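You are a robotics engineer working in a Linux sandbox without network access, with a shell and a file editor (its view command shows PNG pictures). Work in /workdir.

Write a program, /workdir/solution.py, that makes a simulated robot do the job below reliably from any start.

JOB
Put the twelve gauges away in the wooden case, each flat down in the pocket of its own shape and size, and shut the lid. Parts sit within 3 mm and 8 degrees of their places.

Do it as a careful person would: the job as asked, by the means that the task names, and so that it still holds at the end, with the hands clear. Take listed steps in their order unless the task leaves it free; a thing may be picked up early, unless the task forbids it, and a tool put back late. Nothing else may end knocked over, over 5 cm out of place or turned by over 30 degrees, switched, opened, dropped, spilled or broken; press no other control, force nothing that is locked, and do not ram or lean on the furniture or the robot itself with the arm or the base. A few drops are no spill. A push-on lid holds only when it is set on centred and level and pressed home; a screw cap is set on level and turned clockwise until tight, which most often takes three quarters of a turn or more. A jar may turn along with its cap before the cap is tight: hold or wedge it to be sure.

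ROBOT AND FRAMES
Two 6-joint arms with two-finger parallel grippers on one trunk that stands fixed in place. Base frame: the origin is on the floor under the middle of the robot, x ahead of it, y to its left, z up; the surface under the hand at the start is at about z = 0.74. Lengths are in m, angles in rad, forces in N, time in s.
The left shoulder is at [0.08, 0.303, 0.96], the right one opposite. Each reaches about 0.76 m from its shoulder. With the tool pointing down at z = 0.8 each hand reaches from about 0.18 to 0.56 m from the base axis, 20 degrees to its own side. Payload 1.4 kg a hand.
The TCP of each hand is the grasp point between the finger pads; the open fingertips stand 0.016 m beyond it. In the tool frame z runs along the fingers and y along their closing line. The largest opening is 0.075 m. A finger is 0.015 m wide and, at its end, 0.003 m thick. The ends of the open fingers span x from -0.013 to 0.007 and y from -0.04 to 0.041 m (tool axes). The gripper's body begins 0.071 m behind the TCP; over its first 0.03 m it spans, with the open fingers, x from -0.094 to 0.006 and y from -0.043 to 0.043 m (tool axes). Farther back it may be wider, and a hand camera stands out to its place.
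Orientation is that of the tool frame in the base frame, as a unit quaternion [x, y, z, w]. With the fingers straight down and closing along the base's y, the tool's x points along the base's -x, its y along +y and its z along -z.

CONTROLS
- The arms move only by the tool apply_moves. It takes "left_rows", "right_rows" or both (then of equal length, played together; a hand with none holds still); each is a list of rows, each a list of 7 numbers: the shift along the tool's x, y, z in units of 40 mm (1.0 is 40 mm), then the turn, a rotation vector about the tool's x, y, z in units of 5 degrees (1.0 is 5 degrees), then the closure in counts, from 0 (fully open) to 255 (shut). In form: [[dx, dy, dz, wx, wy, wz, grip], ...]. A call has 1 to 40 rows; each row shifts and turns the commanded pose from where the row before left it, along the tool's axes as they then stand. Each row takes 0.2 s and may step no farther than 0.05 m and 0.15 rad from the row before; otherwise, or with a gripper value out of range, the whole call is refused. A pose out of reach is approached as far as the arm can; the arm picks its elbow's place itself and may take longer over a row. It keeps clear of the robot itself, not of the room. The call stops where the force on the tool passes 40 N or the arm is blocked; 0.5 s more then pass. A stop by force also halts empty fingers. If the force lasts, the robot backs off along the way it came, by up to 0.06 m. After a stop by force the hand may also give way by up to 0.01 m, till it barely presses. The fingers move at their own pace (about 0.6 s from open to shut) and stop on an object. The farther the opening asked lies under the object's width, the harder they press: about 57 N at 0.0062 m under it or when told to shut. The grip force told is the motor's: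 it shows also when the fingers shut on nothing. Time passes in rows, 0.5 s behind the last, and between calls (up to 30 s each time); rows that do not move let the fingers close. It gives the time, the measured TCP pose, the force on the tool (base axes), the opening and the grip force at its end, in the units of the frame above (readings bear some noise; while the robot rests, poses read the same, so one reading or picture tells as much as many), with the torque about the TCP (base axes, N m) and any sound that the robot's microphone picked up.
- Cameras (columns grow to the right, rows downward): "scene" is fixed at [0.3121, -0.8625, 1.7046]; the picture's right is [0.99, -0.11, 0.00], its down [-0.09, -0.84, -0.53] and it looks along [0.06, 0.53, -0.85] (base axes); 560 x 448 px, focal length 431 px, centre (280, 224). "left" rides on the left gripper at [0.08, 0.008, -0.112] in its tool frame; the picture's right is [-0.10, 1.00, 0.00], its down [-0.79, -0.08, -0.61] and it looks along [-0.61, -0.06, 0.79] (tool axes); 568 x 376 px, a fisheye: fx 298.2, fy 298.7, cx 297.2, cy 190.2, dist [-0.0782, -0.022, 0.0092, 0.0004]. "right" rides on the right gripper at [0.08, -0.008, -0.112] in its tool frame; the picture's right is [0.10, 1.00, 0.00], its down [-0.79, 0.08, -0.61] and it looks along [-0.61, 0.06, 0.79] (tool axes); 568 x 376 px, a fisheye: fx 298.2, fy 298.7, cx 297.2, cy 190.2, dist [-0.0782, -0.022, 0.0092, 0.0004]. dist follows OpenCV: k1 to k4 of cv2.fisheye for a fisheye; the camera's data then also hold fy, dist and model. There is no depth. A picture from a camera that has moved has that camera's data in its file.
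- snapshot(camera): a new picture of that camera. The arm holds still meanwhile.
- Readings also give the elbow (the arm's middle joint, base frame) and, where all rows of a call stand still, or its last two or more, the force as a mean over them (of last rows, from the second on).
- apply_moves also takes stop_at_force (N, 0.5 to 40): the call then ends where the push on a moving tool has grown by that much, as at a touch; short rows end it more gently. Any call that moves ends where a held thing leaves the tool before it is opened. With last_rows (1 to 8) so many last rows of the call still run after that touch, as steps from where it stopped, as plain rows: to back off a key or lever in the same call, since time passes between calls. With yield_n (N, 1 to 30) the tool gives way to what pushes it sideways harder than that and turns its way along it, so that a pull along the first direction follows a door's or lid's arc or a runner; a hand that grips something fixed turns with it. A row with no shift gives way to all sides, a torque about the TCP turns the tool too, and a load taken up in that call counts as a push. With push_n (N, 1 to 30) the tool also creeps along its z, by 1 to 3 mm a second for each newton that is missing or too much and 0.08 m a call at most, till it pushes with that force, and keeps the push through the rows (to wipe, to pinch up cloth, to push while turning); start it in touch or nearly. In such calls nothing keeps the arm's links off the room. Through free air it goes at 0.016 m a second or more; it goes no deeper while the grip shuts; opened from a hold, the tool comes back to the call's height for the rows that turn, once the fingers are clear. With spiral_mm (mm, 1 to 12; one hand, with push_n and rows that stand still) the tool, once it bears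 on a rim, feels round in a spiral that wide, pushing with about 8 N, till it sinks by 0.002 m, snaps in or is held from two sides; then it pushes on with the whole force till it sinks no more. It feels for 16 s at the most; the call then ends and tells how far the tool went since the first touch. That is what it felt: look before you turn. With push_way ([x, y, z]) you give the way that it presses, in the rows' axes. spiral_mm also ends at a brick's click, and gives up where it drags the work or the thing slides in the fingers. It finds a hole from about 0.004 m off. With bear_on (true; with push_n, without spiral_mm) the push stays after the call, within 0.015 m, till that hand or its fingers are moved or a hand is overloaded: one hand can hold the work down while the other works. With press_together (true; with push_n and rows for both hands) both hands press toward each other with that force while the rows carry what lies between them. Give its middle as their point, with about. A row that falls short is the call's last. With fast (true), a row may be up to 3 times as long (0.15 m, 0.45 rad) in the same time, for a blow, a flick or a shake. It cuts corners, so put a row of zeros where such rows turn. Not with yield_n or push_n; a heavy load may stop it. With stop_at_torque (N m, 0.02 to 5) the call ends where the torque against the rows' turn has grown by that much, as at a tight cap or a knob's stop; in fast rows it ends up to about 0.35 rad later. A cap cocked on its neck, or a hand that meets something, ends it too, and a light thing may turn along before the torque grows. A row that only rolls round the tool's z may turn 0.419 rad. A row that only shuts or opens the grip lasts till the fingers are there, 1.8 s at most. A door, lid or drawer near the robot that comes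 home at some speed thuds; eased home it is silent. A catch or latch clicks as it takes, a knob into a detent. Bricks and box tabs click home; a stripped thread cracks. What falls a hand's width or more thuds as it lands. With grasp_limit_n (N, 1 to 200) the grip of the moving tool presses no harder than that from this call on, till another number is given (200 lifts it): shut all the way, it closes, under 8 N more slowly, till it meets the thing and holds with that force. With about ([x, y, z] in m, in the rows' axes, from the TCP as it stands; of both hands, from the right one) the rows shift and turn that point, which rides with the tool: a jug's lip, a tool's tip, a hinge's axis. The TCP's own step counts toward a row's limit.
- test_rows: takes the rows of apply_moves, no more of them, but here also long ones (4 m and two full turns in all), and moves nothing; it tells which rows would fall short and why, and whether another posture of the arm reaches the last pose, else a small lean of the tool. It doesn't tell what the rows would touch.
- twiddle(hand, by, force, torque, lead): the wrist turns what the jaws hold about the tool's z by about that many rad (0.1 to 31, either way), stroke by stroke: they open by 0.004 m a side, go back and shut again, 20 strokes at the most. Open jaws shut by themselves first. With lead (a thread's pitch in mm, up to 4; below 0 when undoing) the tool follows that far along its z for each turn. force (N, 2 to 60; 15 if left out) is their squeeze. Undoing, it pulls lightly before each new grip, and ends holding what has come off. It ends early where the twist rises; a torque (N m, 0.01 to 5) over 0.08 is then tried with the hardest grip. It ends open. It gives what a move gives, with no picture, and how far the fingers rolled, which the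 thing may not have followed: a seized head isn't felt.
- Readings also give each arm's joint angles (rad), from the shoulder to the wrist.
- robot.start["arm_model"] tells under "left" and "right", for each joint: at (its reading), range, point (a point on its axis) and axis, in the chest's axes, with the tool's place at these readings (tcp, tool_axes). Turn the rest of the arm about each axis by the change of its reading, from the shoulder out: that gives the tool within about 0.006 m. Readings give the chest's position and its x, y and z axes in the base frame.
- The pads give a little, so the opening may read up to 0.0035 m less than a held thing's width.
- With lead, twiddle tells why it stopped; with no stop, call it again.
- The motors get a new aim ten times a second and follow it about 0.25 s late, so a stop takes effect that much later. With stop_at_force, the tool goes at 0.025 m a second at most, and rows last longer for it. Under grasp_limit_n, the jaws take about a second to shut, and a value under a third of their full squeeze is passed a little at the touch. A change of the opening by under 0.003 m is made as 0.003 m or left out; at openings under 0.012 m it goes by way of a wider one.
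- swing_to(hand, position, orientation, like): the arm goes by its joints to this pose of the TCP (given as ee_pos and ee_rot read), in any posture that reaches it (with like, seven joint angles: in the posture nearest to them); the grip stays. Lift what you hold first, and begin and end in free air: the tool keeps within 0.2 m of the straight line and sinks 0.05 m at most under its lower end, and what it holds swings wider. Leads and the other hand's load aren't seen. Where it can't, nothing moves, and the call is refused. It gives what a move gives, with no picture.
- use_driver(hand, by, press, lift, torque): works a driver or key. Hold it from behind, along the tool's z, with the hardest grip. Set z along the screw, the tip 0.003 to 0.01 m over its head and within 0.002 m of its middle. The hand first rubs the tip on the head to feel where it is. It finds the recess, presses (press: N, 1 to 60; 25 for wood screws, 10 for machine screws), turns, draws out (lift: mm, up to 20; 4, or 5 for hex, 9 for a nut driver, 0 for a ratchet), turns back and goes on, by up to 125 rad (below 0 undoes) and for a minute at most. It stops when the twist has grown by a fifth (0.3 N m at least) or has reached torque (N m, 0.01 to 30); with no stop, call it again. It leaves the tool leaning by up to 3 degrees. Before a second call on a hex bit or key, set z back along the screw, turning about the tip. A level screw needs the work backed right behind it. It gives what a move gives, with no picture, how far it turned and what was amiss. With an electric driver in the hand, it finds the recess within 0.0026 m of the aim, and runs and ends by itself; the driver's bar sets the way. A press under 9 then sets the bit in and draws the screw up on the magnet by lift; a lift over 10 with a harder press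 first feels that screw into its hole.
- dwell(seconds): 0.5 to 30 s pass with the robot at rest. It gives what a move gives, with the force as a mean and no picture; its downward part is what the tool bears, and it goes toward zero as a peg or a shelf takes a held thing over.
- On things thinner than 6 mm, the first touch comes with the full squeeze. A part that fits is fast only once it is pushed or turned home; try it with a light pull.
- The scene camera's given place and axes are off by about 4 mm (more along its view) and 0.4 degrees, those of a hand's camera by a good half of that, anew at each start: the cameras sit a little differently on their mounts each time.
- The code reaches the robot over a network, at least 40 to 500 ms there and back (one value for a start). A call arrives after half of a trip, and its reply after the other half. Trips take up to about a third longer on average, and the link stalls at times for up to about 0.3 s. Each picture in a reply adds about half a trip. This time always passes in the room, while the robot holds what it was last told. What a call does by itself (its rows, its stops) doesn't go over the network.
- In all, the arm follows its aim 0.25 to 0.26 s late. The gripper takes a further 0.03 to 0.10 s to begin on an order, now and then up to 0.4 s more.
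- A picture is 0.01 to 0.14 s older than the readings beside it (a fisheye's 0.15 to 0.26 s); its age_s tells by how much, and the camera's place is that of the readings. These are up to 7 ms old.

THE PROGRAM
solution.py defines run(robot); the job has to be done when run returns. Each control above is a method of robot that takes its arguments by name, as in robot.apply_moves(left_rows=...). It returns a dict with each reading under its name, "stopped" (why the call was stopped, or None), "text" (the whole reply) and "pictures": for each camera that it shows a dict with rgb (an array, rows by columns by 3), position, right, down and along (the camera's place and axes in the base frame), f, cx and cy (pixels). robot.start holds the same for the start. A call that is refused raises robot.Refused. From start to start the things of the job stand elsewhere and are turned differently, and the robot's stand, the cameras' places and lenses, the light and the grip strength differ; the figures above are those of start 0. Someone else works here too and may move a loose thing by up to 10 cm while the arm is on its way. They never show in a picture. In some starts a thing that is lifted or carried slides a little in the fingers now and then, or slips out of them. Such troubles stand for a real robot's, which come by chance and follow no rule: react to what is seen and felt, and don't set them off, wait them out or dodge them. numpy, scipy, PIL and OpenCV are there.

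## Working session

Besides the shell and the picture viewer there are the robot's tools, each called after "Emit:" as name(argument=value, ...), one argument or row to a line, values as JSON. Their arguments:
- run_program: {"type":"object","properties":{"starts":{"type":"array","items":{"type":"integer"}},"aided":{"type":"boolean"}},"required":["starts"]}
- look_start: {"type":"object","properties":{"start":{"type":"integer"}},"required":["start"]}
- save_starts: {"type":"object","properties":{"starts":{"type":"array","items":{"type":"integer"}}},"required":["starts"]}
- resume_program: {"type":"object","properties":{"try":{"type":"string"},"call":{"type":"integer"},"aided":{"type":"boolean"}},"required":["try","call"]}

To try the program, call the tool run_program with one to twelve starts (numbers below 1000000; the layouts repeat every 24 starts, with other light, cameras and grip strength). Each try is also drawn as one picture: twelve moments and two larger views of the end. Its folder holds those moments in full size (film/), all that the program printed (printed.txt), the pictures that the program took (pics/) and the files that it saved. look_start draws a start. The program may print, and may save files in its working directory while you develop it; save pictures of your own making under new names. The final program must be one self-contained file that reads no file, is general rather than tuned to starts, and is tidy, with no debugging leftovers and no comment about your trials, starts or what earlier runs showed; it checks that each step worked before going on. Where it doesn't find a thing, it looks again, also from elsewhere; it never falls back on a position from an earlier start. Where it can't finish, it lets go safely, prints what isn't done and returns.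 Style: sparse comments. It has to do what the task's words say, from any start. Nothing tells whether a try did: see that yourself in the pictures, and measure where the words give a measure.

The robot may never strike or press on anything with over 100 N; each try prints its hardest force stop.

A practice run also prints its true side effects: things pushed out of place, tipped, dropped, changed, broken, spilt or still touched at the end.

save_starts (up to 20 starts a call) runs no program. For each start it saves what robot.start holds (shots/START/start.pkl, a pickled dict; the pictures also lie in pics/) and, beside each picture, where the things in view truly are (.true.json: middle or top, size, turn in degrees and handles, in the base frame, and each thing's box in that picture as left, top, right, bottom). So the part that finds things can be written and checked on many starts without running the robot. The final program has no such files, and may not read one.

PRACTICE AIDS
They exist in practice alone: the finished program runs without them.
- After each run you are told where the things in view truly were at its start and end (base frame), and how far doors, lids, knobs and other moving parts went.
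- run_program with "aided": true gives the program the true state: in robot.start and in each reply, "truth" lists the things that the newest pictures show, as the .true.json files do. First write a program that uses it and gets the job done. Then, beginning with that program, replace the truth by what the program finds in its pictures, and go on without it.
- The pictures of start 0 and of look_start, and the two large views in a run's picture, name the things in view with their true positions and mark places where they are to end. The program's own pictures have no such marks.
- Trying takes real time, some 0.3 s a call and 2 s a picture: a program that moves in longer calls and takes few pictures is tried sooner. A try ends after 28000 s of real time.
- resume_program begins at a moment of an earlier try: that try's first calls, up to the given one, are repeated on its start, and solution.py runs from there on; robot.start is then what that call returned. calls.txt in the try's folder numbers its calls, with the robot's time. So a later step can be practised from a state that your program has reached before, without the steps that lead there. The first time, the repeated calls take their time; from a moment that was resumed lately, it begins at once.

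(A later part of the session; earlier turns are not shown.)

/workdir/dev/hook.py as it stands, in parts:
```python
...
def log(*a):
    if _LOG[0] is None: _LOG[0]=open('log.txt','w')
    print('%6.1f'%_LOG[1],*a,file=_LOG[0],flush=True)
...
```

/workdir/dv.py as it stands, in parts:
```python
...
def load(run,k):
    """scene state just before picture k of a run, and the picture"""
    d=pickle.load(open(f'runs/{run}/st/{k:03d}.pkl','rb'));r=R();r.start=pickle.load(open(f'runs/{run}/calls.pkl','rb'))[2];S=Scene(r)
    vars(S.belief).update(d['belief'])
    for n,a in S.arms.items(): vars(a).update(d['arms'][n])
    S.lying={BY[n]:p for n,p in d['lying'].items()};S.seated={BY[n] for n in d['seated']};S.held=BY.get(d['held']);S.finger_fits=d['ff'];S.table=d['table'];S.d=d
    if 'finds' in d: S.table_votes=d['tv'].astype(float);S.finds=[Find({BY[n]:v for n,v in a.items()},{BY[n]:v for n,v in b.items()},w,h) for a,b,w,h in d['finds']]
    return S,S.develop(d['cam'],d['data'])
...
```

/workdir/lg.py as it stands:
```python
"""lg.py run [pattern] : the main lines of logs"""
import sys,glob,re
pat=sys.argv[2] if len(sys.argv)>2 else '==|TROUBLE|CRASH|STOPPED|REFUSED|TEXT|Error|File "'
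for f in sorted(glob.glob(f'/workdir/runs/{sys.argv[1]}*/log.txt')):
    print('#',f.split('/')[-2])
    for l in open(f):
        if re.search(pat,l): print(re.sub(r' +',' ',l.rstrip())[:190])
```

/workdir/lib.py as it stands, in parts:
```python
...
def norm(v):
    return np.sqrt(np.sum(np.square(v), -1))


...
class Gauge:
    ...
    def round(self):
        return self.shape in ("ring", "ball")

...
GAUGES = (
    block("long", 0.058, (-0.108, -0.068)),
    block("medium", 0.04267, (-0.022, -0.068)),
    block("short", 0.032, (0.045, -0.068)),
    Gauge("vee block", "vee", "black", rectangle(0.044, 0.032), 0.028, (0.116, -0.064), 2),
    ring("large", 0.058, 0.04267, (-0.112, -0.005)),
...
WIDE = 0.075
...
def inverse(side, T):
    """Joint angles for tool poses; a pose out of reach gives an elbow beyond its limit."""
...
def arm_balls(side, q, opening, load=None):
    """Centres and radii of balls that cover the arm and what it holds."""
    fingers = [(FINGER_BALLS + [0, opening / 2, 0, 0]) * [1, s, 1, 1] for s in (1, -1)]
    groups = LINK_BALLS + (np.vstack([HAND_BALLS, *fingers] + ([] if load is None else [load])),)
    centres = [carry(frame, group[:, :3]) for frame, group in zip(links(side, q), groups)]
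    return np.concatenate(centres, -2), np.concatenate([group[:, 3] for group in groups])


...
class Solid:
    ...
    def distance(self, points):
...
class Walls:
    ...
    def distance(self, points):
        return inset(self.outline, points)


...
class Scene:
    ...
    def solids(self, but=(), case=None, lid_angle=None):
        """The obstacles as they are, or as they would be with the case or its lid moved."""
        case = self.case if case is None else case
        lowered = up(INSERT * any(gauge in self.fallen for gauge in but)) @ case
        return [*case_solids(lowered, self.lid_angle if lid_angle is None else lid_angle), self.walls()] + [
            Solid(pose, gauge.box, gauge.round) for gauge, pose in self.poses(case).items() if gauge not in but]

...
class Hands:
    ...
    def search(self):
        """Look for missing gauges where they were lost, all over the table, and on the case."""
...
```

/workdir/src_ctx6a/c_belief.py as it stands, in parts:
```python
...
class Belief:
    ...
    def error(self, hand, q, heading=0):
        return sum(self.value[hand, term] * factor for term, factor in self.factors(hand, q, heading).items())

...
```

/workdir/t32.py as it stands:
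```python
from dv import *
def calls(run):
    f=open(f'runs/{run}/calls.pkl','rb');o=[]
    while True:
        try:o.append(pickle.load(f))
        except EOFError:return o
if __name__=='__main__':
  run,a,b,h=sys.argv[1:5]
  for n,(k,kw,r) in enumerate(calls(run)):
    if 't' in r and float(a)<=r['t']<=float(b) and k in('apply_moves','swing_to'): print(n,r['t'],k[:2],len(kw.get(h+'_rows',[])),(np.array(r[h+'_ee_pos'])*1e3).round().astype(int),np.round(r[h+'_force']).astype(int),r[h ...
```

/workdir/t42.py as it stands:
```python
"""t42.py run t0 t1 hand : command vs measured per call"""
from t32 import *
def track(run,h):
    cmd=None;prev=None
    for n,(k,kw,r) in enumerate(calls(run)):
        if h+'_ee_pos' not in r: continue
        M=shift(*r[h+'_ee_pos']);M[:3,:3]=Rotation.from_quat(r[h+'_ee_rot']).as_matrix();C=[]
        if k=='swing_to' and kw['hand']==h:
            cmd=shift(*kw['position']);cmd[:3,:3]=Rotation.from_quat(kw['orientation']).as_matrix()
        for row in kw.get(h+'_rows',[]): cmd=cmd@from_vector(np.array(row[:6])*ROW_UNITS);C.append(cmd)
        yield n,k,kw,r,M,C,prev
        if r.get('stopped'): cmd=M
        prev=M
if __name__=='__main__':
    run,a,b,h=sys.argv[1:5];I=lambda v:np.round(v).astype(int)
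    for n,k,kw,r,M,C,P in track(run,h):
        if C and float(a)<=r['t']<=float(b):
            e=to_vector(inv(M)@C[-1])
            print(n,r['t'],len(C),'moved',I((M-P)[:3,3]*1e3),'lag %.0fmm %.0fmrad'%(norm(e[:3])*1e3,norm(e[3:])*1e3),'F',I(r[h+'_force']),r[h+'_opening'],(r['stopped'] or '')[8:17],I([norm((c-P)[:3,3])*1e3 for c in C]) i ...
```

```bash
cd /workdir && python3 lg.py 016 '== lid|short|thud|== end' | cut -c1-150
```

```text
# 016_start1
 19.2 == lid left [112. 0.] 0.05 [ 0. -223.5 14. ]
 75.1 short -1.6391636064693966 0.0496
 81.5 TEXT left hand out of reach, approached as far as the arm can: row 4 (row 4: the arm would meet the robot's body; short by 0.005 m and 0.0 rad)
 149.9 == lid left [ 0. 112.] 0.05 [ 0. -223.5 14. ]
 187.1 short 1.0536042729273916 0.0496
 188.2 short 1.0536042729273916 0.0496
 561.7 == short gauge block left tilt 0 cost 2.9 None cpu 63 mem 189/2375 extra 0
 587.9 == seek short gauge block (np.float64(1.0), array([ 1.4, -6.3, -0. ]))
 587.9 == short gauge block left tilt -4 cost 4.1 None cpu 65 mem 207/2476 extra 0
 634.7 SITS short gauge block 0.85 20 [-0. 0.1 -0. 0. 0. -1.1] [-0. 0. 0.]
 917.0 == lid left [112. 0.] 0.05 [ 0. -223.5 14. ]
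 962.8 short -1.3614658576030008 0.0496
 969.2 TEXT left hand out of reach, approached as far as the arm can: row 4 (row 4: the arm would meet the robot's body; short by 0.007 m and 0.0 rad)
 977.2 == end 12 0.0 cpu 83 mem 199/2447 extra 0
# 016_start11
 27.0 == lid right [112. 0.] 0.05 [ 0. -229. 16.5]
 80.1 TEXT heard: thud
 81.5 short -2.4401932872042957 0.0493
 84.3 TEXT right hand out of reach, approached as far as the arm can: row 9 (row 9: the arm would meet the robot's body; short by 0.003 m and 0.0 rad)
 169.4 == lid right [ 0.1 112. ] 0.05 [ 0. -229. 16.5]
 208.5 short 1.2872574307611864 0.0497
 212.7 short 1.1094219892207304 0.0497
 664.6 == short gauge block left tilt -12 cost 2.5 None cpu 60 mem 139/2482 extra 0 !sr 28mm 1deg
 685.3 == short gauge block left tilt -12 cost 2.7 None cpu 61 mem 166/2387 extra 1 !sr 28mm 1deg
 755.3 SITS short gauge block 0.90 19 [ 0.1 0.4 -0. -0. -0. 0.8] [-0.9 0.1 0. ]
1167.9 == lid right [112. 0.] 0.05 [ 0. -229. 16.5]
1218.2 TEXT heard: thud
1219.6 short -2.3949492352051416 0.0493
1238.8 == end 12 1.3546774118482778 cpu 97 mem 222/3033 extra 1 !sr 45mm 0deg
# 016_start15
 749.9 == short gauge block left tilt 0 cost 4.9 [340. -40.] cpu 55 mem 206/2418 extra 1 !sr 28mm 0deg
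 789.9 == short gauge block right tilt -8 cost 2.2 None cpu 57 mem 208/2404 extra 1 !sr 28mm 0deg
 837.9 SITS short gauge block 0.92 19 [ 0.3 0.5 -0. 0. 0.1 -3. ] [-0.1 0.2 0. ]
1103.2 == lid right [111.8 0. ] 0.05 [ -0. -223.5 14. ]
1158.9 short -1.0035674234851562 0.0498
1174.1 == end 12 0.9425168980432646 cpu 78 mem 235/2816 extra 0 !sr 41mm 1deg
# 016_start17
 38.2 == lid right [112. 45.8] 0.04 [ 90. -197. 20.]
 72.9 short 0.25399177360694697 0.0391
 73.9 short 0.26096028680688854 0.0391
 80.0 == lid left [45.6 0. ] 0.05 [ 0. -223.5 14. ]
 120.9 short -0.49165891939754 0.0499
 174.3 == lid left [ 0. 101.8] 0.05 [ 0. -223.5 14. ]
 217.1 short 0.9230815504070363 0.0499
 218.2 short 0.8981942425130873 0.0499
 225.9 == lid right [102.2 112. ] 0.04 [ 90. -197. 20.]
 247.8 short -0.23965420909915924 0.0391
 248.9 short -0.23965420909915924 0.0391
 555.0 == short gauge block left tilt 12 cost 3.8 None cpu 58 mem 196/2517 extra 0 !ag 21mm 1deg
 605.6 SITS short gauge block 0.95 20 [-0.7 0.6 0.2 -0.1 0. 1.9] [0.1 1.1 0. ]
1103.2 == lid right [111.9 45.8] 0.04 [ 90. -197. 20.]
1135.7 short 0.2978721044553018 0.0391
1136.8 short 0.3106448720451077 0.0391
1143.0 == lid left [45.7 0. ] 0.05 [ 0. -223.5 14. ]
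1184.2 short -0.12503082144548167 0.0499
1197.7 == end 12 -0.5402238174619102 cpu 99 mem 218/3177 extra 0
# 016_start23
 26.2 == lid right [112. 0.] 0.05 [ 0. -223.5 14. ]
 85.7 short -0.49901711283123085 0.0499
 159.2 == lid right [ 0.4 112. ] 0.05 [ 0. -223.5 14. ]
 196.4 short 0.988611302325672 0.0499
 197.6 short 0.9644884111141109 0.0499
 837.6 == short gauge block left tilt 16 cost 4.4 None cpu 59 mem 137/2327 extra 1
 889.2 SITS short gauge block 0.95 20 [-0.2 0. 0.1 -0.1 -0. -4. ] [-0.2 -0.8 0. ]
 946.9 == lid right [112. 0.] 0.05 [ 0. -223.5 14. ]
 992.2 short -0.18878203252927075 0.0499
1006.2 == end 12 0.3283649695277442 cpu 70 mem 137/2539 extra 1
# 016_start4
 53.8 == lid right [111.9 45.8] 0.04 [ 90. -197. 20.]
 116.6 short -0.054067750152672886 0.0391
 117.7 short -0.03745238163625616 0.0391
 124.0 == lid left [46.2 0. ] 0.05 [ 0. -223.5 14. ]
 164.2 short -1.0570384847248502 0.0498
 327.9 == lid left [ 0.2 96.7] 0.05 [ 0. -223.5 14. ]
 370.8 short 1.2312102797173934 0.0498
 374.2 short -0.13291452317438876 0.0498
 381.4 == lid right [ 97.2 112. ] 0.04 [ 90. -197. 20.]
 405.6 short 0.09497245322355671 0.0391
 406.7 short 0.09497245322355671 0.0391
 757.4 == short gauge block left tilt -8 cost 2.6 None cpu 101 mem 198/2400 extra 1
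 808.0 SITS short gauge block 0.79 19 [-0.9 -0.2 -0. 0. -0. -3.4] [-1.6 0. 0. ]
 988.2 TEXT left hand out of reach, approached as far as the arm can: row 1 (row 1: the arm can't take that pose from this posture; short by 0.012 m a
1335.6 == lid right [111.7 45.7] 0.04 [ 90. -197. 20.]
1374.4 short -0.12628636285670505 0.0391
1375.5 short -0.10380831978013053 0.0391
1382.4 == lid left [44.5 9.9] 0.04 [ 150. -197. 20.]
1419.0 short -0.12323952189200575 0.0391
1420.1 short -0.09539759569667812 0.0391
1424.4 TEXT heard: thud
1433.3 == end 12 -0.46862224393170615 cpu 146 mem 196/3351 extra 1 !sr 19mm 1deg
# 016_start43
 21.4 == lid right [111.9 45.8] 0.05 [ 0. -223.5 14. ]
 57.2 short 0.006890981445104394 0.0498
 58.4 short 0.023387918129785645 0.0498
 117.7 == lid left [ 46.8 112. ] 0.04 [ 153. -150. 20.]
 154.8 short 1.9232770039308487 0.0391
 158.4 short -0.06004924176234446 0.0391
 297.4 == end 1 111.9917142802829 cpu 41 mem 197/2554 extra 0 !sr 19mm 1deg
# 016_start45
 29.6 == lid right [112. 45.8] 0.04 [ 153. -150. 20.]
 92.7 short 1.4592618046667876 0.0391
 96.3 short 0.4888751871000789 0.0391
 123.4 == lid right [ 46.5 112. ] 0.04 [ 153. -150. 20.]
 192.6 short 0.5434677273050073 0.0391
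 193.9 short 0.509690639560746 0.0391
 395.7 TEXT right hand out of reach, approached as far as the arm can: row 1 (row 1: the arm is stretched; short by 0.0 m and 0.052 rad)
 713.4 == short gauge block left tilt 24 cost 5.6 None cpu 152 mem 198/2411 extra 1
 761.2 SITS short gauge block 0.85 20 [-0.2 -0.3 0.1 -0.1 0. -0.2] [-0.1 -1. 0. ]
1857.5 == lid right [112. 45.8] 0.04 [ 90. -197. 20.]
1896.8 short 0.12555893871516563 0.0391
1898.1 short 0.16640501809500075 0.0391
1905.3 == lid left [45.4 10.1] 0.04 [ 150. -197. 20.]
1945.2 short -0.13774607800782074 0.0393
1946.5 short -0.13774607800782074 0.0393
1951.6 TEXT heard: thud
1960.4 == end 12 0.19721646756400799 cpu 209 mem 198/3511 extra 1
# 016_start6
 85.0 == lid left [112. 0.] 0.05 [ 0. -229. 16.5]
 136.6 TEXT heard: thud
 137.9 short -2.1293932003103375 0.0495
 140.1 TEXT left hand out of reach, approached as far as the arm can: row 6 (row 6: the arm would meet the robot's body; short by 0.003 m and 0.0 rad)
 229.5 == lid left [ 0.4 112. ] 0.05 [ 0. -229. 16.5]
 288.2 short 2.3179107092998645 0.0499
 292.9 short 0.2237459538295691 0.0499
 682.0 == short gauge block left tilt -8 cost 2.3 None cpu 61 mem 140/2379 extra 1
 737.6 SITS short gauge block 0.95 19 [ 0.7 0.1 -0.1 -0. 0.1 4.2] [0.2 0.2 0. ]
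1054.7 == lid left [112. 0.] 0.05 [ 0. -229. 16.5]
1103.0 TEXT heard: thud
1104.3 short -2.3693231184233814 0.0491
1122.2 == end 12 0.4076030588428076 cpu 85 mem 202/2705 extra 1 !sr 15mm 2deg
# 016_start9
 664.5 == short gauge block left tilt -32 cost 9.7 [220. 80.] cpu 48 mem 198/2448 extra 5
 713.4 == short gauge block right tilt -12 cost 2.1 None cpu 49 mem 198/2429 extra 5
 781.8 SITS short gauge block 0.85 19 [ 0.3 -0.2 -0.1 0. 0.1 -2.7] [-1.1 -0.4 0. ]
 950.6 == lid right [112. 0.] 0.05 [ 0. -223.5 14. ]
 998.2 short -1.3725814852376965 0.0499
1016.0 == end 12 -0.015680703926146775 cpu 65 mem 198/2340 extra 5
```

```bash
cd /workdir && grep -n "hexagon" runs/016_start45/log.txt | cut -c1-160; awk '$1>1080 && $1<1192' runs/016_start45/log.txt | grep -E "down|rehearsal|grip|miss|==|fit gauge|pushed" | cut -c1-170; awk '$1>1800 && $1<1852' runs/016_start45/log.txt | grep -E "down|rehearsal|grip|miss|==|fit gauge" | cut -c1-170
```

```text
516:1036.9 == hexagon gauge left tilt -20 cost 2.9 None cpu 173 mem 185/2659 extra 1
597:1188.0 TROUBLE the hexagon gauge does not go into its pocket @<lambda>>stow>transfer>insert
607:1225.1 == hexagon gauge right tilt -20 cost 3.9 None cpu 178 mem 188/3359 extra 1
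691:1380.1 TROUBLE the hexagon gauge does not go into its pocket @<lambda>>stow>transfer>insert
792:1597.0 == hexagon gauge right tilt -20 cost 5.1 None cpu 193 mem 198/3488 extra 1
888:1770.3 TROUBLE the hexagon gauge does not go into its pocket @<lambda>>stow>transfer>insert
898:1795.9 == hexagon gauge right tilt -12 cost 6.2 None cpu 197 mem 198/3507 extra 1
935:1857.5   SITS hexagon gauge 0.85 20 [-0.4 -0.5  0.  -0.   0.  -0.1] [0.3 0.1 0. ]
1080.7     pushed [-0.6  3.7]
1081.9   down 0 [  1.2   0.6   5.4 -12.7 -20.4  -3.1] [ 2.2 -0.3  8. ] False 0.14 [ 1.2 -0.7]
1090.4     pushed [-1.1  4.4]
1092.5     pushed [-0.8  3.6]
1094.7     pushed [-1.2  2.5]
1096.0   down 1 [ -0.   -0.1   4.3 -37.8 -44.1  -5.8] [-0.5 -1.2  8. ] False 0.35 [ 1.6 -2.3]
1104.8     pushed [-1.6  5.4]
1107.0     pushed [-0.9  4.5]
1109.1     pushed [-0.6  3.9]
1110.4   down 2 [  4.   -1.1   5.5 -21.3 -42.5  -5.3] [ 4.5 -2.5  9. ] False 0.02 [ 3.8 -1.2]
1119.0     pushed [-1.3  5.5]
1121.2     pushed [-0.8  4.7]
1123.3     pushed [-0.5  4.2]
1124.6   down 3 [  3.   -0.5   5.4 -10.5 -28.4   5.9] [ 3.6 -2.   9. ] False 0.00 [ 4.2 -1.5]
1133.2     pushed [-0.4  7.3]
1134.5   down 4 [ 0.2 -2.5  7.9 12.6 15.   0.9] [ 1.3 -4.3 11. ] False 0.00 [ 0.7 -0.4]
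1140.8      fit gauge 8/8 [ 0.1  0.  -0.4  0.6  1.8  0.9]
1140.8   rehearsal [-0.5  0.6  2.2 11.5 10.3 -0.8]
1148.4     pushed [-0.3  3.2]
1149.7   down 0 [ -0.5   0.5   4.4 -12.9 -15.8  -1.7] [ 0.4 -1.6  8. ] False 0.60 [ 0.3 -0.7]
1157.9     pushed [-0.6  4.1]
1159.2   down 1 [  2.   -0.6   5.3  -8.8 -16.7  -2.3] [ 2.2 -2.5  9. ] False 0.06 [ 1.  -0.3]
1167.3     pushed [-0.8  3.8]
1168.6   down 2 [ -0.   -0.1   4.9 -11.2 -12.2   3.1] [ 0.4 -1.6  8. ] False 0.11 [ 0.5 -0.4]
1177.0     pushed [-0.6  4.1]
1178.3   down 3 [  0.7  -0.4   5.2  -8.  -10.2  -0.9] [ 1.3 -2.1  9. ] False 0.10 [ 0.6 -0.5]
1186.7     pushed [-0.8  4.3]
1188.0   down 4 [ 1.  -0.   5.4 -0.7 -3.2 -0.4] [ 1.8 -1.2  9. ] False 0.09 [ 1.1 -0.3]
1802.6      fit gauge 25/27 [ 0.  -0.2 -0.5 -0.2 -0.9 13.5]
1810.5      fit gauge 19/31 [-0.7  0.1 -0.4  0.4  0.2 -9.9]
1810.5   miss [-0.3  0.7  2.7  6.6 -5.1 10.6]
1815.6      fit gauge 17/31 [-0.3 -0.1 -0.2  0.5  0.1 -2.1]
1815.6   miss [ 1.2  0.1  3.9  0.2 10.1  6. ]
1820.6      fit gauge 18/31 [-0.1 -0.   0.   0.   0.1 -0.6]
1820.6   miss [-0.6  0.2 -0.1  3.6  2.4  0. ]
1823.1   grip -0.5000000000000004
1834.8      fit gauge 16/18 [  1.7  -0.7   2.9 -11.1 -19.1  -0.3]
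1840.9      fit gauge 16/18 [ 0.6 -0.3  1.7  2.4  4.9 -0.4]
1840.9   rehearsal [ 1.1  3.7  6.3 20.4 11.   3.2]
1850.0   down 0 [  0.7   0.1   1.  -11.  -12.   -2.3] [-0.3 -0.1  0. ] False 0.93 [-0.2 -0.3]
```

```bash
cd /workdir && (awk '$1>940 && $1<1060' runs/016_start15/log.txt;  awk '($1>295 && $1<340)||($1>600 && $1<645)' runs/016_start17/log.txt) | grep -E "grip|miss|==|TROU" | cut -c1-150
```

```text
 946.5 == medium master sphere left tilt 0 cost 12.3 None cpu 63 mem 208/2331 extra 0 !sr 41mm 0deg
 962.5   miss [ 2.   2.9  4.6 -1.9  4.  -0.7]
 969.3   miss [ 4.7  1.2  2.6 -4.4  7.5 -1.7]
 976.6   miss [ 3.6  1.8  3.1 -1.   9.4 -1.6]
 984.0   miss [ -7.   -1.9   0.8   0.9 -12.5   0. ]
 984.0 TROUBLE the hand does not get to its place @<lambda>>stow>transfer>pick>take>close_in
 988.5 == medium master sphere left tilt 0 cost 15.9 [340. -20.] cpu 67 mem 234/2297 extra 0 !sr 41mm 0deg
1000.9   miss [ 5.5  1.9  4.6 -2.1 11.3 -4.1]
1008.8   miss [ 5.3  0.7  3.1 -4.9 12.1  1.6]
1015.9   miss [ -3.5  -1.    0.6   2.3 -10.    0.3]
1023.5   miss [-8.5 -1.8  2.7  1.6 -7.  -0.4]
1023.5 TROUBLE the hand does not get to its place @<lambda>>stow>transfer>pick>take>close_in
1028.2 == medium master sphere left tilt 0 cost 14.3 None cpu 68 mem 234/2430 extra 0 !sr 41mm 0deg
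1039.4   miss [ 6.1  2.2  3.7 -5.7 11.6 -1.2]
1045.2   miss [-5.7 -2.5  1.7  1.2 -7.8  0.1]
1052.1   miss [-2.3 -0.3  5.7  0.5  0.2 -1.2]
1059.3   miss [-5.1 -1.1  2.4 -1.3 10.4  0.2]
 299.9 == long gauge block right tilt 44 cost 9.4 None cpu 44 mem 134/2737 extra 0 !lrg 19mm 0deg !srg 19mm 0deg !ag 21mm 1deg !mms 12mm 0deg !sr 46mm
 318.4   miss [-1.7  1.5  2.9  2.   0.4 -2.2]
 324.0   miss [ -7.5   0.6  -4.2  -1.9 -10.8  -7.7]
 331.1   miss [ -8.5  -1.9  -4.4   5.  -14.8  -4.4]
 338.2   miss [15.   1.9  7.2 -5.  27.2  9.2]
 338.2 TROUBLE the hand does not get to its place @<lambda>>stow>transfer>pick>take>close_in
 605.6 == medium ring gauge right tilt -16 cost 2.9 None cpu 60 mem 196/2494 extra 0 !ag 21mm 1deg
 624.0   miss [  3.    1.8  -4.6 -10.1   0.   -7.2]
 629.3   miss [-1.7 -1.3  4.4  5.9 -0.1  2.2]
 635.0   miss [  2.1   2.9  -5.5 -11.6   4.   -3.7]
 641.3   miss [ 2.3  1.3 -5.5 -8.7 -2.2 -0.2]
 641.3 TROUBLE the hand does not get to its place @<lambda>>stow>transfer>pick>take>close_in
 644.4 == medium ring gauge right tilt -16 cost 4.5 None cpu 62 mem 196/2474 extra 0 !ag 21mm 1deg
```

```bash
cd /workdir; grep -n "PLAY =" src/*.py; sed -n 180,202p src/a_geometry.py; cat > t50.py <<'E'
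import re,glob,numpy as np
from lib import GAUGES
D={g.name:g for g in GAUGES};np.set_printoptions(precision=1,suppress=True,linewidth=200)
rows=[]
for run in sorted(glob.glob('runs/01[56]*')):
    for l in open(run+'/log.txt'):
        m=re.search(r'== (.*) (left|right) tilt (\S+)',l)
        if m: g=D[m[1]];tilt=float(m[3])
        m=re.search(r'down (\d) \[(.*?)\] \[(.*?)\] (\w+) (\S+) \[(.*?)\]',l)
        if m and g.shape!='ball':
            b,t,s=(np.array(m[i].split(),float) for i in (2,3,6));rows.append([g.depth*1e3,*b[:3],*t,*s,int(m[1]),float(m[5]),m[4]=='True'])
R=np.array(rows);bad=R[:,6]>3.5
print(len(R),bad.sum());print('true z-depth',np.sort(R[bad,6]-R[bad,0]));print('bel z-depth',np.sort(R[bad,3]-R[bad,0]))
print('in: bel z',np.sort(R[~bad,3]));print('in true z',np.sort(R[~bad,6])[-20:])
print('true xy failed',np.sort(np.hypot(R[bad,4],R[bad,5])))
print('p failed',np.sort(R[bad,10]*10)[-10:],'p in',np.sort(R[~bad,10]*10)[:15])
E
python3 t50.py
```

```text
src/a_geometry.py:120:PLAY = 0.001
    return Gauge(name + " ring gauge", "ring", "black", polygon(outer / 2, 24), 0.024, pocket, 24, inner / 2)


def ball(name, finish, size, pocket):
    return Gauge(name + " master sphere", "ball", finish, polygon(size / 2, 24), size, pocket, 24)


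WEDGE = np.array([[-0.026, -0.012], [0.026, -0.012], [0.002, 0.012], [-0.026, 0.012]])
GAUGES = (
    block("long", 0.058, (-0.108, -0.068)),
    block("medium", 0.04267, (-0.022, -0.068)),
    block("short", 0.032, (0.045, -0.068)),
    Gauge("vee block", "vee", "black", rectangle(0.044, 0.032), 0.028, (0.116, -0.064), 2),
    ring("large", 0.058, 0.04267, (-0.112, -0.005)),
    ring("medium", 0.047, 0.030, (-0.026, -0.005)),
    ring("small", 0.036, 0.020, (0.046, -0.005)),
    Gauge("hexagon gauge", "prism", "steel", polygon(0.02078, 6, np.pi / 6), 0.024, (0.116, 0.0), 6),
    Gauge("angle gauge", "prism", "brass", WEDGE, 0.024, (0.116, 0.066), 1, balance=-0.007),
    ball("large", "white", 0.04267, (-0.112, 0.068)),
    ball("medium", "steel", 0.035, (-0.036, 0.068)),
    ball("small", "brass", 0.028, (0.036, 0.068)),
)
REST = Gauge("sphere rest", "prism", "black", rectangle(0.17, 0.044), 0.012, None, 2)
124 42
true z-depth [-2. -2. -2. -1. -1. -1. -1. -1. -1. -1. -1. -1. -1. -1. -1. -1. -1.  0.  0.  0.  0.  0.  0.  0.  0.  0.  0.  0.  0.  0.  0.  0.  0.  0.  0.  0.  0.  0.  0.  1.  1.  2.]
bel z-depth [-6.9 -6.6 -6.5 -6.3 -6.1 -5.8 -5.8 -5.4 -4.7 -4.6 -4.3 -4.3 -4.2 -4.2 -4.1 -4.1 -4.1 -4.1 -4.1 -4.1 -4.  -4.  -3.9 -3.8 -3.8 -3.7 -3.7 -3.6 -3.6 -3.6 -3.6 -3.6 -3.6 -3.5 -3.3 -3.3 -2.6 -1.1 -0.4
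 -0.2  0.7  1.9]
in: bel z [-2.2 -2.1 -1.9 -1.8 -1.8 -1.7 -1.7 -1.6 -1.6 -1.5 -1.3 -1.2 -1.2 -1.2 -1.1 -1.1 -1.  -0.9 -0.9 -0.9 -0.9 -0.8 -0.7 -0.6 -0.6 -0.5 -0.5 -0.5 -0.4 -0.4 -0.4 -0.4 -0.4 -0.4 -0.3 -0.3 -0.3 -0.3 -0.2
 -0.2 -0.1 -0.1 -0.1 -0.1 -0.1 -0.1  0.   0.   0.   0.   0.1  0.1  0.2  0.2  0.2  0.3  0.3  0.3  0.3  0.5  0.5  0.5  0.6  0.7  0.7  0.7  0.7  0.8  0.9  0.9  1.   1.   1.   1.1  1.3  1.3  1.6  1.7
  1.8  1.9  2.3  5.3]
in true z [1. 1. 1. 1. 1. 1. 1. 1. 1. 1. 1. 1. 1. 1. 1. 1. 1. 2. 2. 3.]
true xy failed [0.3 0.3 0.8 0.8 1.3 1.3 1.3 1.6 1.6 1.7 1.7 2.  2.  2.  2.  2.  2.1 2.2 2.2 2.2 2.3 2.5 2.7 2.7 2.8 3.  3.  3.  3.3 3.4 3.4 3.4 3.4 3.4 3.4 3.4 3.8 3.8 4.1 4.5 5.1 7.6]
p failed [2.2 2.4 2.6 3.  3.5 4.1 4.6 6.  7.4 8.1] p in [1.5 8.3 8.7 8.8 8.8 8.8 9.  9.  9.  9.  9.2 9.2 9.2 9.3 9.3]
```

```bash
cd /workdir && cat gv.py; awk '$1>1036 && $1<1082 || $1>1796 && $1<1852' runs/016_start45/log.txt | grep -E "pic|fit|miss|rehea" | cut -c1-110
```

```text
"""gv.py run k k run k : crops round the tracked gauge, with fit (green matched, red unmatched)"""
from dv import *
def marks(S,p,g,P,half=90,z=2.2):
    im=crop(p,P,g,half,z,False);c=p.pixels((P@up(g.height/2))[None,:3,3])[0];T=inv(p.pose)@P;E=gauge_edges(g,inv(T)[:3,3])
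    px,n,sp,J=edge_frames(p,T,E);f,cl,vis=find_steps(p,p.clear,E,px,n,sp,2)
    for q,a,b,v in zip(px,f,cl,vis): cv2.circle(im,np.round(z*(q-c+half)).astype(int),2,(255,0,0) if not v else (0,255,0) if b>.1 and abs(a)<1 else (0,0,255),-1)
    return im
if __name__=='__main__':
    ims=[]
    for a in sys.argv[1:]:
        if '_' in a: run=a;continue
        S,p=load(run,int(a));S.track_case(p);P=S.belief.pose('gauge');g=S.held or min(S.lying,key=lambda g:norm((S.lying[g]-P)[:3,3]))
        S.track_gauge(p,g);P=S.belief.pose('gauge');im=marks(S,p,g,P);cv2.putText(im,"%s %s"%(run,a),(4,14),0,.5,(0,255,255));ims.append(im)
    mont(ims,min(4,len(ims)),'v/m.png')
1036.9    pic 104 right call 445
1036.9      fit case 116/133 [-1.5 -0.4  1.  -2.2  3.5 -1.3]
1047.0    pic 105 left call 449
1047.0      fit case 75/113 [ 2.1 -3.6 -7.7 -4.7 -9.   3.6]
1047.0      fit gauge 20/26 [ 0.6 -0.3 -0.1  0.  -0.1  9.4]
1053.8    pic 106 left call 452
1053.8      fit gauge 18/26 [-0.5  1.   0.2  2.1  2.   4.1]
1053.8   miss [-1.3 -0.7  1.   5.2 -0.4 -2.2]
1064.9    pic 107 left call 457
1064.9      fit case 127/143 [-2.  -0.7  0.8  0.8  0.2  4.9]
1064.9      fit gauge 13/13 [ -2.2   1.4   0.6  65.5 114.6   1.5]
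1073.0    pic 108 left call 461
1073.0      fit case 119/132 [-0.7 -0.4  0.2 -1.3  1.   2.5]
1073.0      fit gauge 8/8 [ 0.1  0.  -0.4  2.5  5.2  0.7]
1073.0   rehearsal [-1.5  0.4  1.3 10.8  8.8  3. ]
1081.9    pic 109 left call 465
1081.9      fit case 115/123 [ 0.1  0.9 -0.6 -0.9 -0.4 -0.9]
1802.6    pic 177 right call 771
1802.6      fit gauge 25/27 [ 0.  -0.2 -0.5 -0.2 -0.9 13.5]
1810.5    pic 178 right call 775
1810.5      fit gauge 19/31 [-0.7  0.1 -0.4  0.4  0.2 -9.9]
1810.5   miss [-0.3  0.7  2.7  6.6 -5.1 10.6]
1815.6    pic 179 right call 778
1815.6      fit case 36/37 [ 1.  -0.6 -1.6  2.7 -3.5  4.9]
1815.6      fit gauge 17/31 [-0.3 -0.1 -0.2  0.5  0.1 -2.1]
1815.6   miss [ 1.2  0.1  3.9  0.2 10.1  6. ]
1820.6    pic 180 right call 781
1820.6      fit case 35/35 [ 0.  -0.  -0.1  0.5 -0.3  0.8]
1820.6      fit gauge 18/31 [-0.1 -0.   0.   0.   0.1 -0.6]
1820.6   miss [-0.6  0.2 -0.1  3.6  2.4  0. ]
1834.8    pic 181 right call 786
1834.8      fit case 71/72 [-1.3 -0.2  0.9 -2.3  3.4 -1.2]
1834.8      fit gauge 16/18 [  1.7  -0.7   2.9 -11.1 -19.1  -0.3]
1840.9    pic 182 right call 789
1840.9      fit case 69/70 [-0.1 -0.7  0.4 -1.2  0.8  0.2]
1840.9      fit gauge 16/18 [ 0.6 -0.3  1.7  2.4  4.9 -0.4]
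1840.9   rehearsal [ 1.1  3.7  6.3 20.4 11.   3.2]
1850.0    pic 183 right call 793
1850.0      fit case 52/55 [ 0.  -0.4 -0.7 -0.2 -0.3  0.6]
```

```bash
cd /workdir && python3 gv.py 016_start45 105 106 107 108 177 180 181 182
```

```text
(no output)
```

View /workdir/v/m.png

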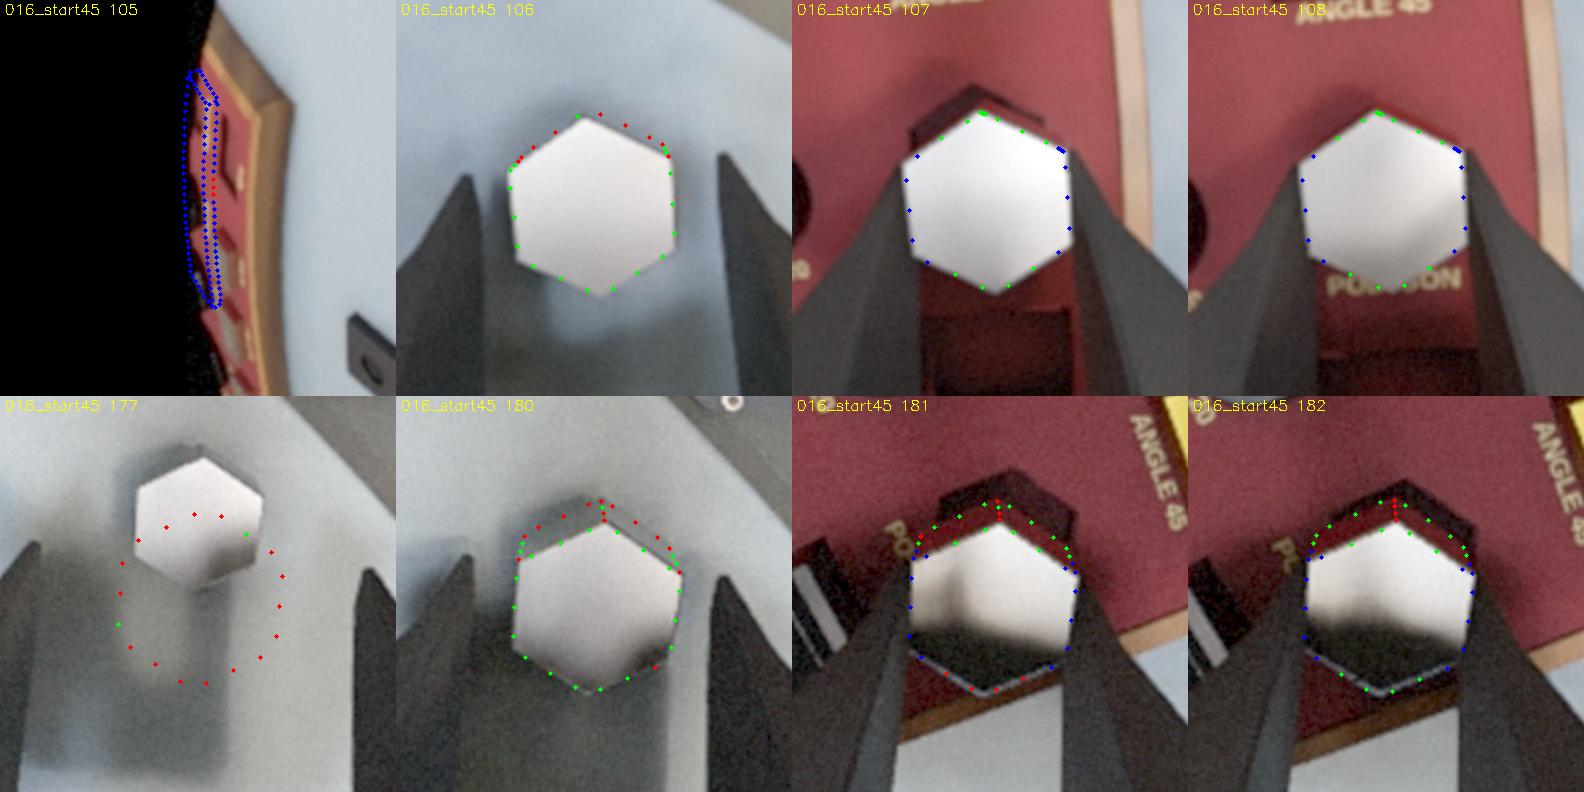

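```bash
cd /workdir && cat t36.py; cat > t51.py <<'E'
import re,glob,pickle,numpy as np
for run in sorted(glob.glob('runs/01[3456]*')):
    for l in open(run+'/log.txt'):
        m=re.search(r'pic (\d+)',l)
        if m: k=int(m[1])
        m=re.search(r'fit gauge (\S+) \[(.*?)\]',l)
        if m:
            v=np.array(m[2].split(),float)
            if np.hypot(*v[3:5])>45 or np.linalg.norm(v[:3])>3.5:
                d=pickle.load(open(f'{run}/st/{k:03d}.pkl','rb'))
                if d['held']: print(run[5:],k,d['held'],m[1],v,'true tilt',d['truth'][d['held']].get('tilt'))
E
python3 t51.py
```

```text
"""true in-hand pose at insertion minus the belief at the grip"""
from dv import *
import re
def episodes(run):
    for b in open(f'runs/{run}/log.txt').read().split('==')[1:]:
        if ' down 0' not in b: continue
        L=b.split('\n');k=max(i for i,l in enumerate(L) if ' miss ' in l);j=min(i for i,l in enumerate(L) if ' down 0' in l)
        yield [int(l.split()[2]) for l in L[k:j] if ' pic ' in l][:-1]
def tcase(d):
    c=d['truth']['gauge case'];return flat(*c['centre'][:2],RIM,np.radians(c['yaw']))
def true_mid(S,g): return (S.case@inv(tcase(S.d))@shift(*S.d['truth'][g.name]['centre']))[:3,3]
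if __name__=='__main__':
  for f in sorted(glob.glob(f'runs/{sys.argv[1]}_*')):
    run=f[5:];print(run,end=' ')
    for ks in episodes(run):
        d0=pickle.load(open(f'runs/{run}/st/{ks[0]:03d}.pkl','rb'));S,p=load(run,ks[-1]);S.track_case(p);g=S.held;H=S.belief.pose(S.d['cam'])
        e=true_mid(S,g)-(H@d0['belief']['value']['gauge']@up(g.height/2))[:3,3];x=unit(np.cross(H[:3,1],-UP))
        print(''.join(w[0] for w in g.name.split())+'(%.0f,%.0f,%.0f)'%(e@x*1e3,e@H[:3,1]*1e3,e[2]*1e3),end=' ')
    print()Traceback (most recent call last):
  File "/workdir/t51.py", line 3, in <module>
    for l in open(run+'/log.txt'):
             ~~~~^^^^^^^^^^^^^^^^
FileNotFoundError: [Errno 2] No such file or directory: 'runs/013_start22/log.txt'
```

```bash
cd /workdir && sed -i 's/01\[3456\]/01[456]/' t51.py && python3 t51.py; df -h /workdir | tail -1; du -sh runs
```

```text
014_start0 37 long gauge block 23/23 [   0.    -5.4   -8.1 -153.8    0.6   -3.1] true tilt 0
014_start0 69 medium gauge block 15/16 [ 1.4  0.3  3.4 -0.8 33.3  0.6] true tilt 0
014_start0 88 medium gauge block 20/20 [-0.   1.2  1.8 75.5 -0.2 -0.5] true tilt 0
014_start0 111 short gauge block 6/7 [-4.1  0.1  2.5 -0.3 36.3  0. ] true tilt 1
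014_start0 153 vee block 22/26 [   6.8   -1.4   -5.6    3.5 -104.9   10.1] true tilt 90
014_start0 154 vee block 23/26 [-1.  -0.5 -6.4  2.8  2.2  2.2] true tilt 90
014_start12 89 long gauge block 17/18 [ 4.400e+00 -4.000e-01  6.100e+00 -1.000e-01 -1.511e+02 -7.000e-01] true tilt 2
014_start12 90 long gauge block 18/20 [-6.2  0.2 -0.4 -0.2 32.   1.6] true tilt 9
014_start12 102 long gauge block 10/12 [ 1.2  0.2 -3.4 -0.4 42.2 -1.1] true tilt 8
014_start2 144 short gauge block 14/14 [ 1.000e-01  2.400e+00  1.500e+00  1.095e+02  8.000e-01 -3.000e-01] true tilt 1
014_start2 155 hexagon gauge 14/16 [  0.   -0.3   3.  -21.9 -40.8   0.2] true tilt 0
014_start2 156 hexagon gauge 14/18 [-2.5  1.4  8.9 -0.3 -0.9 -1.8] true tilt 2
014_start2 157 hexagon gauge 8/8 [ 0.9 -0.4 -9.3 55.  99.1 -1.2] true tilt 3
014_start2 163 small master sphere 16/16 [-0.8  0.6  4.5  0.  -0.1  0.1] true tilt 48
014_start20 23 angle gauge 18/18 [  0.6  -0.1  -3.   -1.6 -49.2   2.7] true tilt 0
014_start20 35 small ring gauge 23/39 [  -0.3   -0.2   -3.8 -113.6   64.4   -0.3] true tilt 1
014_start20 36 small ring gauge 26/35 [ -0.3  -0.7   4.4 117.8 -68.1   0. ] true tilt 8
014_start20 53 large ring gauge 32/44 [ -1.   -1.2   4.2 -31.5  30.2   0.1] true tilt 2
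014_start20 59 large ring gauge 33/45 [  2.3   2.7  -5.3  59.3 -63.5  -0.2] true tilt 5
014_start20 78 hexagon gauge 12/12 [ -5.3  -2.9  -5.5 -91.4 156.7  -0.6] true tilt 0
014_start20 79 hexagon gauge 14/16 [   4.4    2.7    6.8  101.1 -174.4   -2.5] true tilt 10
014_start20 122 large master sphere 18/19 [ 0.1 -0.4  6.3  0.   0.  -0. ] true tilt 0
014_start20 134 long gauge block 18/18 [ -8.4   0.6  -0.9   1.  260.   -4. ] true tilt 0
014_start20 135 long gauge block 18/20 [   7.5   -0.5    2.     1.1 -188.9   -4.4] true tilt 15
014_start3 53 hexagon gauge 18/18 [ -0.5   2.1  -1.4 122.   -2.7  -3.1] true tilt 0
014_start3 83 large ring gauge 33/44 [-1.7  0.5  3.9 -7.7 -8.1 -0. ] true tilt 1
014_start3 93 medium gauge block 13/16 [2.1 0.3 7.8 0.  0.1 0.7] true tilt 2
014_start3 100 medium gauge block 16/16 [ 0.5  0.2 -5.  -0.6  6.7  0.3] true tilt 2
014_start3 107 long gauge block 11/11 [  0.   -0.4  -0.2 -49.8  -1.   -0.2] true tilt 2
014_start3 112 long gauge block 18/21 [ -6.7   0.2  -8.2  -1.8 155.1   2. ] true tilt 0
014_start3 113 long gauge block 20/20 [   4.9    0.     6.9   -0.5 -123.9    0.5] true tilt 9
014_start3 145 small master sphere 18/18 [ 0.2  1.  -3.7 -0.  -0.  -0. ] true tilt 1
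014_start7 37 long gauge block 18/19 [  1.6  -0.1  -3.7  -0.3 -48.5   0.3] true tilt 0
014_start7 38 long gauge block 18/20 [ -2.3   0.2   2.    1.8 103.   -2.1] true tilt 3
014_start7 45 angle gauge 18/18 [  0.8   0.1  -2.4   0.5 -46.9   7.8] true tilt 1
014_start7 67 hexagon gauge 11/13 [   0.5   -6.1   -3.6 -214.6    3.    -1.5] true tilt 2
014_start7 68 hexagon gauge 14/16 [-2.000e-01  6.300e+00  5.900e+00  2.383e+02 -2.100e+00  1.400e+00] true tilt 7
015_start19 80 short gauge block 12/13 [-0.1  2.1 -0.7 89.4 -1.2 -0.3] true tilt 1
015_start19 138 hexagon gauge 10/11 [-2.   0.1  0.2 42.6 72.7 -0.1] true tilt 1
015_start19 153 hexagon gauge 15/15 [-0.5  0.4 -5.7  5.8 14.4  0.1] true tilt 5
015_start19 156 hexagon gauge 11/11 [-1.6 -0.  -0.2 32.2 53.8  0.5] true tilt 0
015_start19 221 hexagon gauge 12/14 [   2.4   -1.2   -0.9  -66.  -111.7   -2.1] true tilt 0
015_start19 222 hexagon gauge 13/13 [ 1.1 -0.5 -3.3 -3.9 -8.1 -3. ] true tilt 8
015_start2 111 medium ring gauge 27/40 [ 0.1  1.6 -7.  62.8 -2.9  0.1] true tilt 2
015_start21 37 large ring gauge 28/46 [-1.9  1.1 -2.9 55.7 99.3  0.1] true tilt 0
015_start21 38 large ring gauge 28/46 [-0.7  0.4 -5.8 16.1 36.2  0.1] true tilt 0
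015_start21 153 small master sphere 16/16 [-0.8  0.5  3.8 -0.  -0.   0. ] true tilt 11
015_start3 102 medium gauge block 15/16 [ -4.   -0.2  -2.9   1.1 157.4   0.2] true tilt 3
015_start5 16 angle gauge 15/16 [-3.200e+00  0.000e+00 -4.100e+00 -5.000e-01  1.455e+02  1.000e-01] true tilt 3
015_start5 37 hexagon gauge 20/20 [  0.2  -0.2  -5.   -9.3 -16.1  -1.6] true tilt 1
015_start5 59 short gauge block 14/16 [ -0.4   1.7 -11.5  56.3  -2.9   1. ] true tilt 1
015_start5 114 medium gauge block 14/14 [-1.000e-01 -2.500e+00 -4.700e+00 -1.114e+02 -4.000e-01  3.200e+00] true tilt 0
015_start5 177 medium gauge block 20/20 [-1.000e-01  3.300e+00 -5.000e+00  1.216e+02  2.000e-01 -2.100e+00] true tilt 1
016_start1 25 large master sphere 19/19 [-1.9  0.7  3.2 -0.  -0.2  0.1] true tilt 4
016_start17 100 hexagon gauge 15/17 [-0.1  0.2  3.9 23.4 -1.9  0.2] true tilt 1
016_start23 38 angle gauge 18/18 [  0.4  -0.   -0.7   2.  -86.8   1.5] true tilt 1
016_start45 107 hexagon gauge 13/13 [ -2.2   1.4   0.6  65.5 114.6   1.5] true tilt 1
016_start45 125 hexagon gauge 15/15 [   1.1    0.8   -1.3   62.6 -108.5   -0.2] true tilt 1
016_start45 162 hexagon gauge 14/14 [ -2.2  -1.3  -2.3 -69.2 119.1  -1.8] true tilt 1
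016_start6 104 large master sphere 19/19 [-1.4  0.4  3.7 -0.  -0.1  0. ] true tilt 5
/dev/vda        252G  7.2G   74G   9% /
5.5G	runs
```

```bash
cd /workdir && cat > t52.py <<'E'
from dv import *
from t42 import track
I=lambda v:np.round(np.array(v)*1e3).astype(int)
run='016_start11'
for k in (65,67):
  S,p=load(run,k);arm=S.arms['left'];print(np.degrees(S.lid_angle),I(arm.usual_error),I(arm.q-arm.reading))
  for n,kk,kw,r,M,C,P in track(run,'left'):
    if n==265:
        o=[]
        for c in C[8:]:
            q=inverse(1,c);q=q+S.belief.error('left',q[None],np.zeros((1,6)))[0];b,rr=arm_balls(1,q,WIDE);d=np.min([s.distance(b)-rr for s in S.solids()[1:3]],0);o.append('%d(%d)'%(d.min()*1e3,d.argmin()))
        print(' '.join(o))
E
python3 t52.py; awk '$1>660 && $1<692' runs/016_start11/log.txt | cut -c1-150; sed -n 1,113p src/c_belief.py | grep -n -E "OFFSET|SAG|offset|sag" | head -20
```

```text
112.80342042871062 [-14  16 -22  72 -47  48] [-11  14 -22  67 -45  46]
208(40) 182(40) 158(40) 133(12) 99(8) 64(8) 39(8) 26(8) 16(8) 11(8) 5(8) 1(8) -2(8) -5(8) -7(8) -9(8) -12(29) -15(29) -15(29) -16(29) -16(29) -16(29) -16(28) -16(28) -16(28) -17(28) -16(28) -17(27) -18(27) -18(27)
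112.80087774320694 [-14  16 -22  72 -47  48] [-16  14 -24  69 -49  47]
208(40) 183(40) 158(40) 133(12) 100(8) 64(8) 39(8) 26(8) 16(8) 11(8) 5(8) 1(8) -2(8) -5(8) -8(8) -10(8) -12(29) -15(29) -15(29) -16(29) -16(29) -16(29) -16(28) -16(28) -16(28) -17(28) -17(28) -16(28) -18(27) -17(27)
 663.2     settle 0.5
 664.6     settle 0.2
 664.6    pic 64 right call 263
 664.6      fit case 137/139 [ 1.2  0.5  0.5  1.1 -2.1 -1.7]
 664.6   SITS medium gauge block 0.91 22 [ 0.6  0.  -0.1  0.   0.  -2.9] [-0.4  0.2  0. ]
 664.6 == short gauge block left tilt -12 cost 2.5 None cpu 60 mem 139/2482 extra 0 !sr 28mm 1deg
 677.9 TEXT the left forearm leant on something, up to 14 N
 679.3 TEXT the left forearm leant on something, up to 11 N
 679.3     settle 0.1
 679.3    pic 65 left call 267
 679.3      fit gauge 11/15 [-2.3 -4.2  0.1 -1.2  0.3 34.5]
 679.3 TROUBLE something holds the hand up @<lambda>>stow>transfer>pick>take>close_in
 681.6 TEXT the left forearm leant on something, up to 14 N
 685.3 == short gauge block left tilt -12 cost 2.7 None cpu 61 mem 166/2387 extra 1 !sr 28mm 1deg
 691.4     settle 0.2
 691.4    pic 66 left call 273
 691.4      fit gauge 25/28 [-0.1  0.  -0.6  0.1  1.1  4.8]
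5:    "offset": ((0, 0, 0, 0, 0, 0), (15, 10, 25, 40, 35, 25)),
6:    "sag": ((0, 1, 4.5, 8, 18, 20), (1, 0.7, 3, 4, 10, 10)),
67:        return {"offset": 1, "sag": gravity_torque(q) - self.exerted(hand, q), "backlash": heading, "ripple": 1}
```

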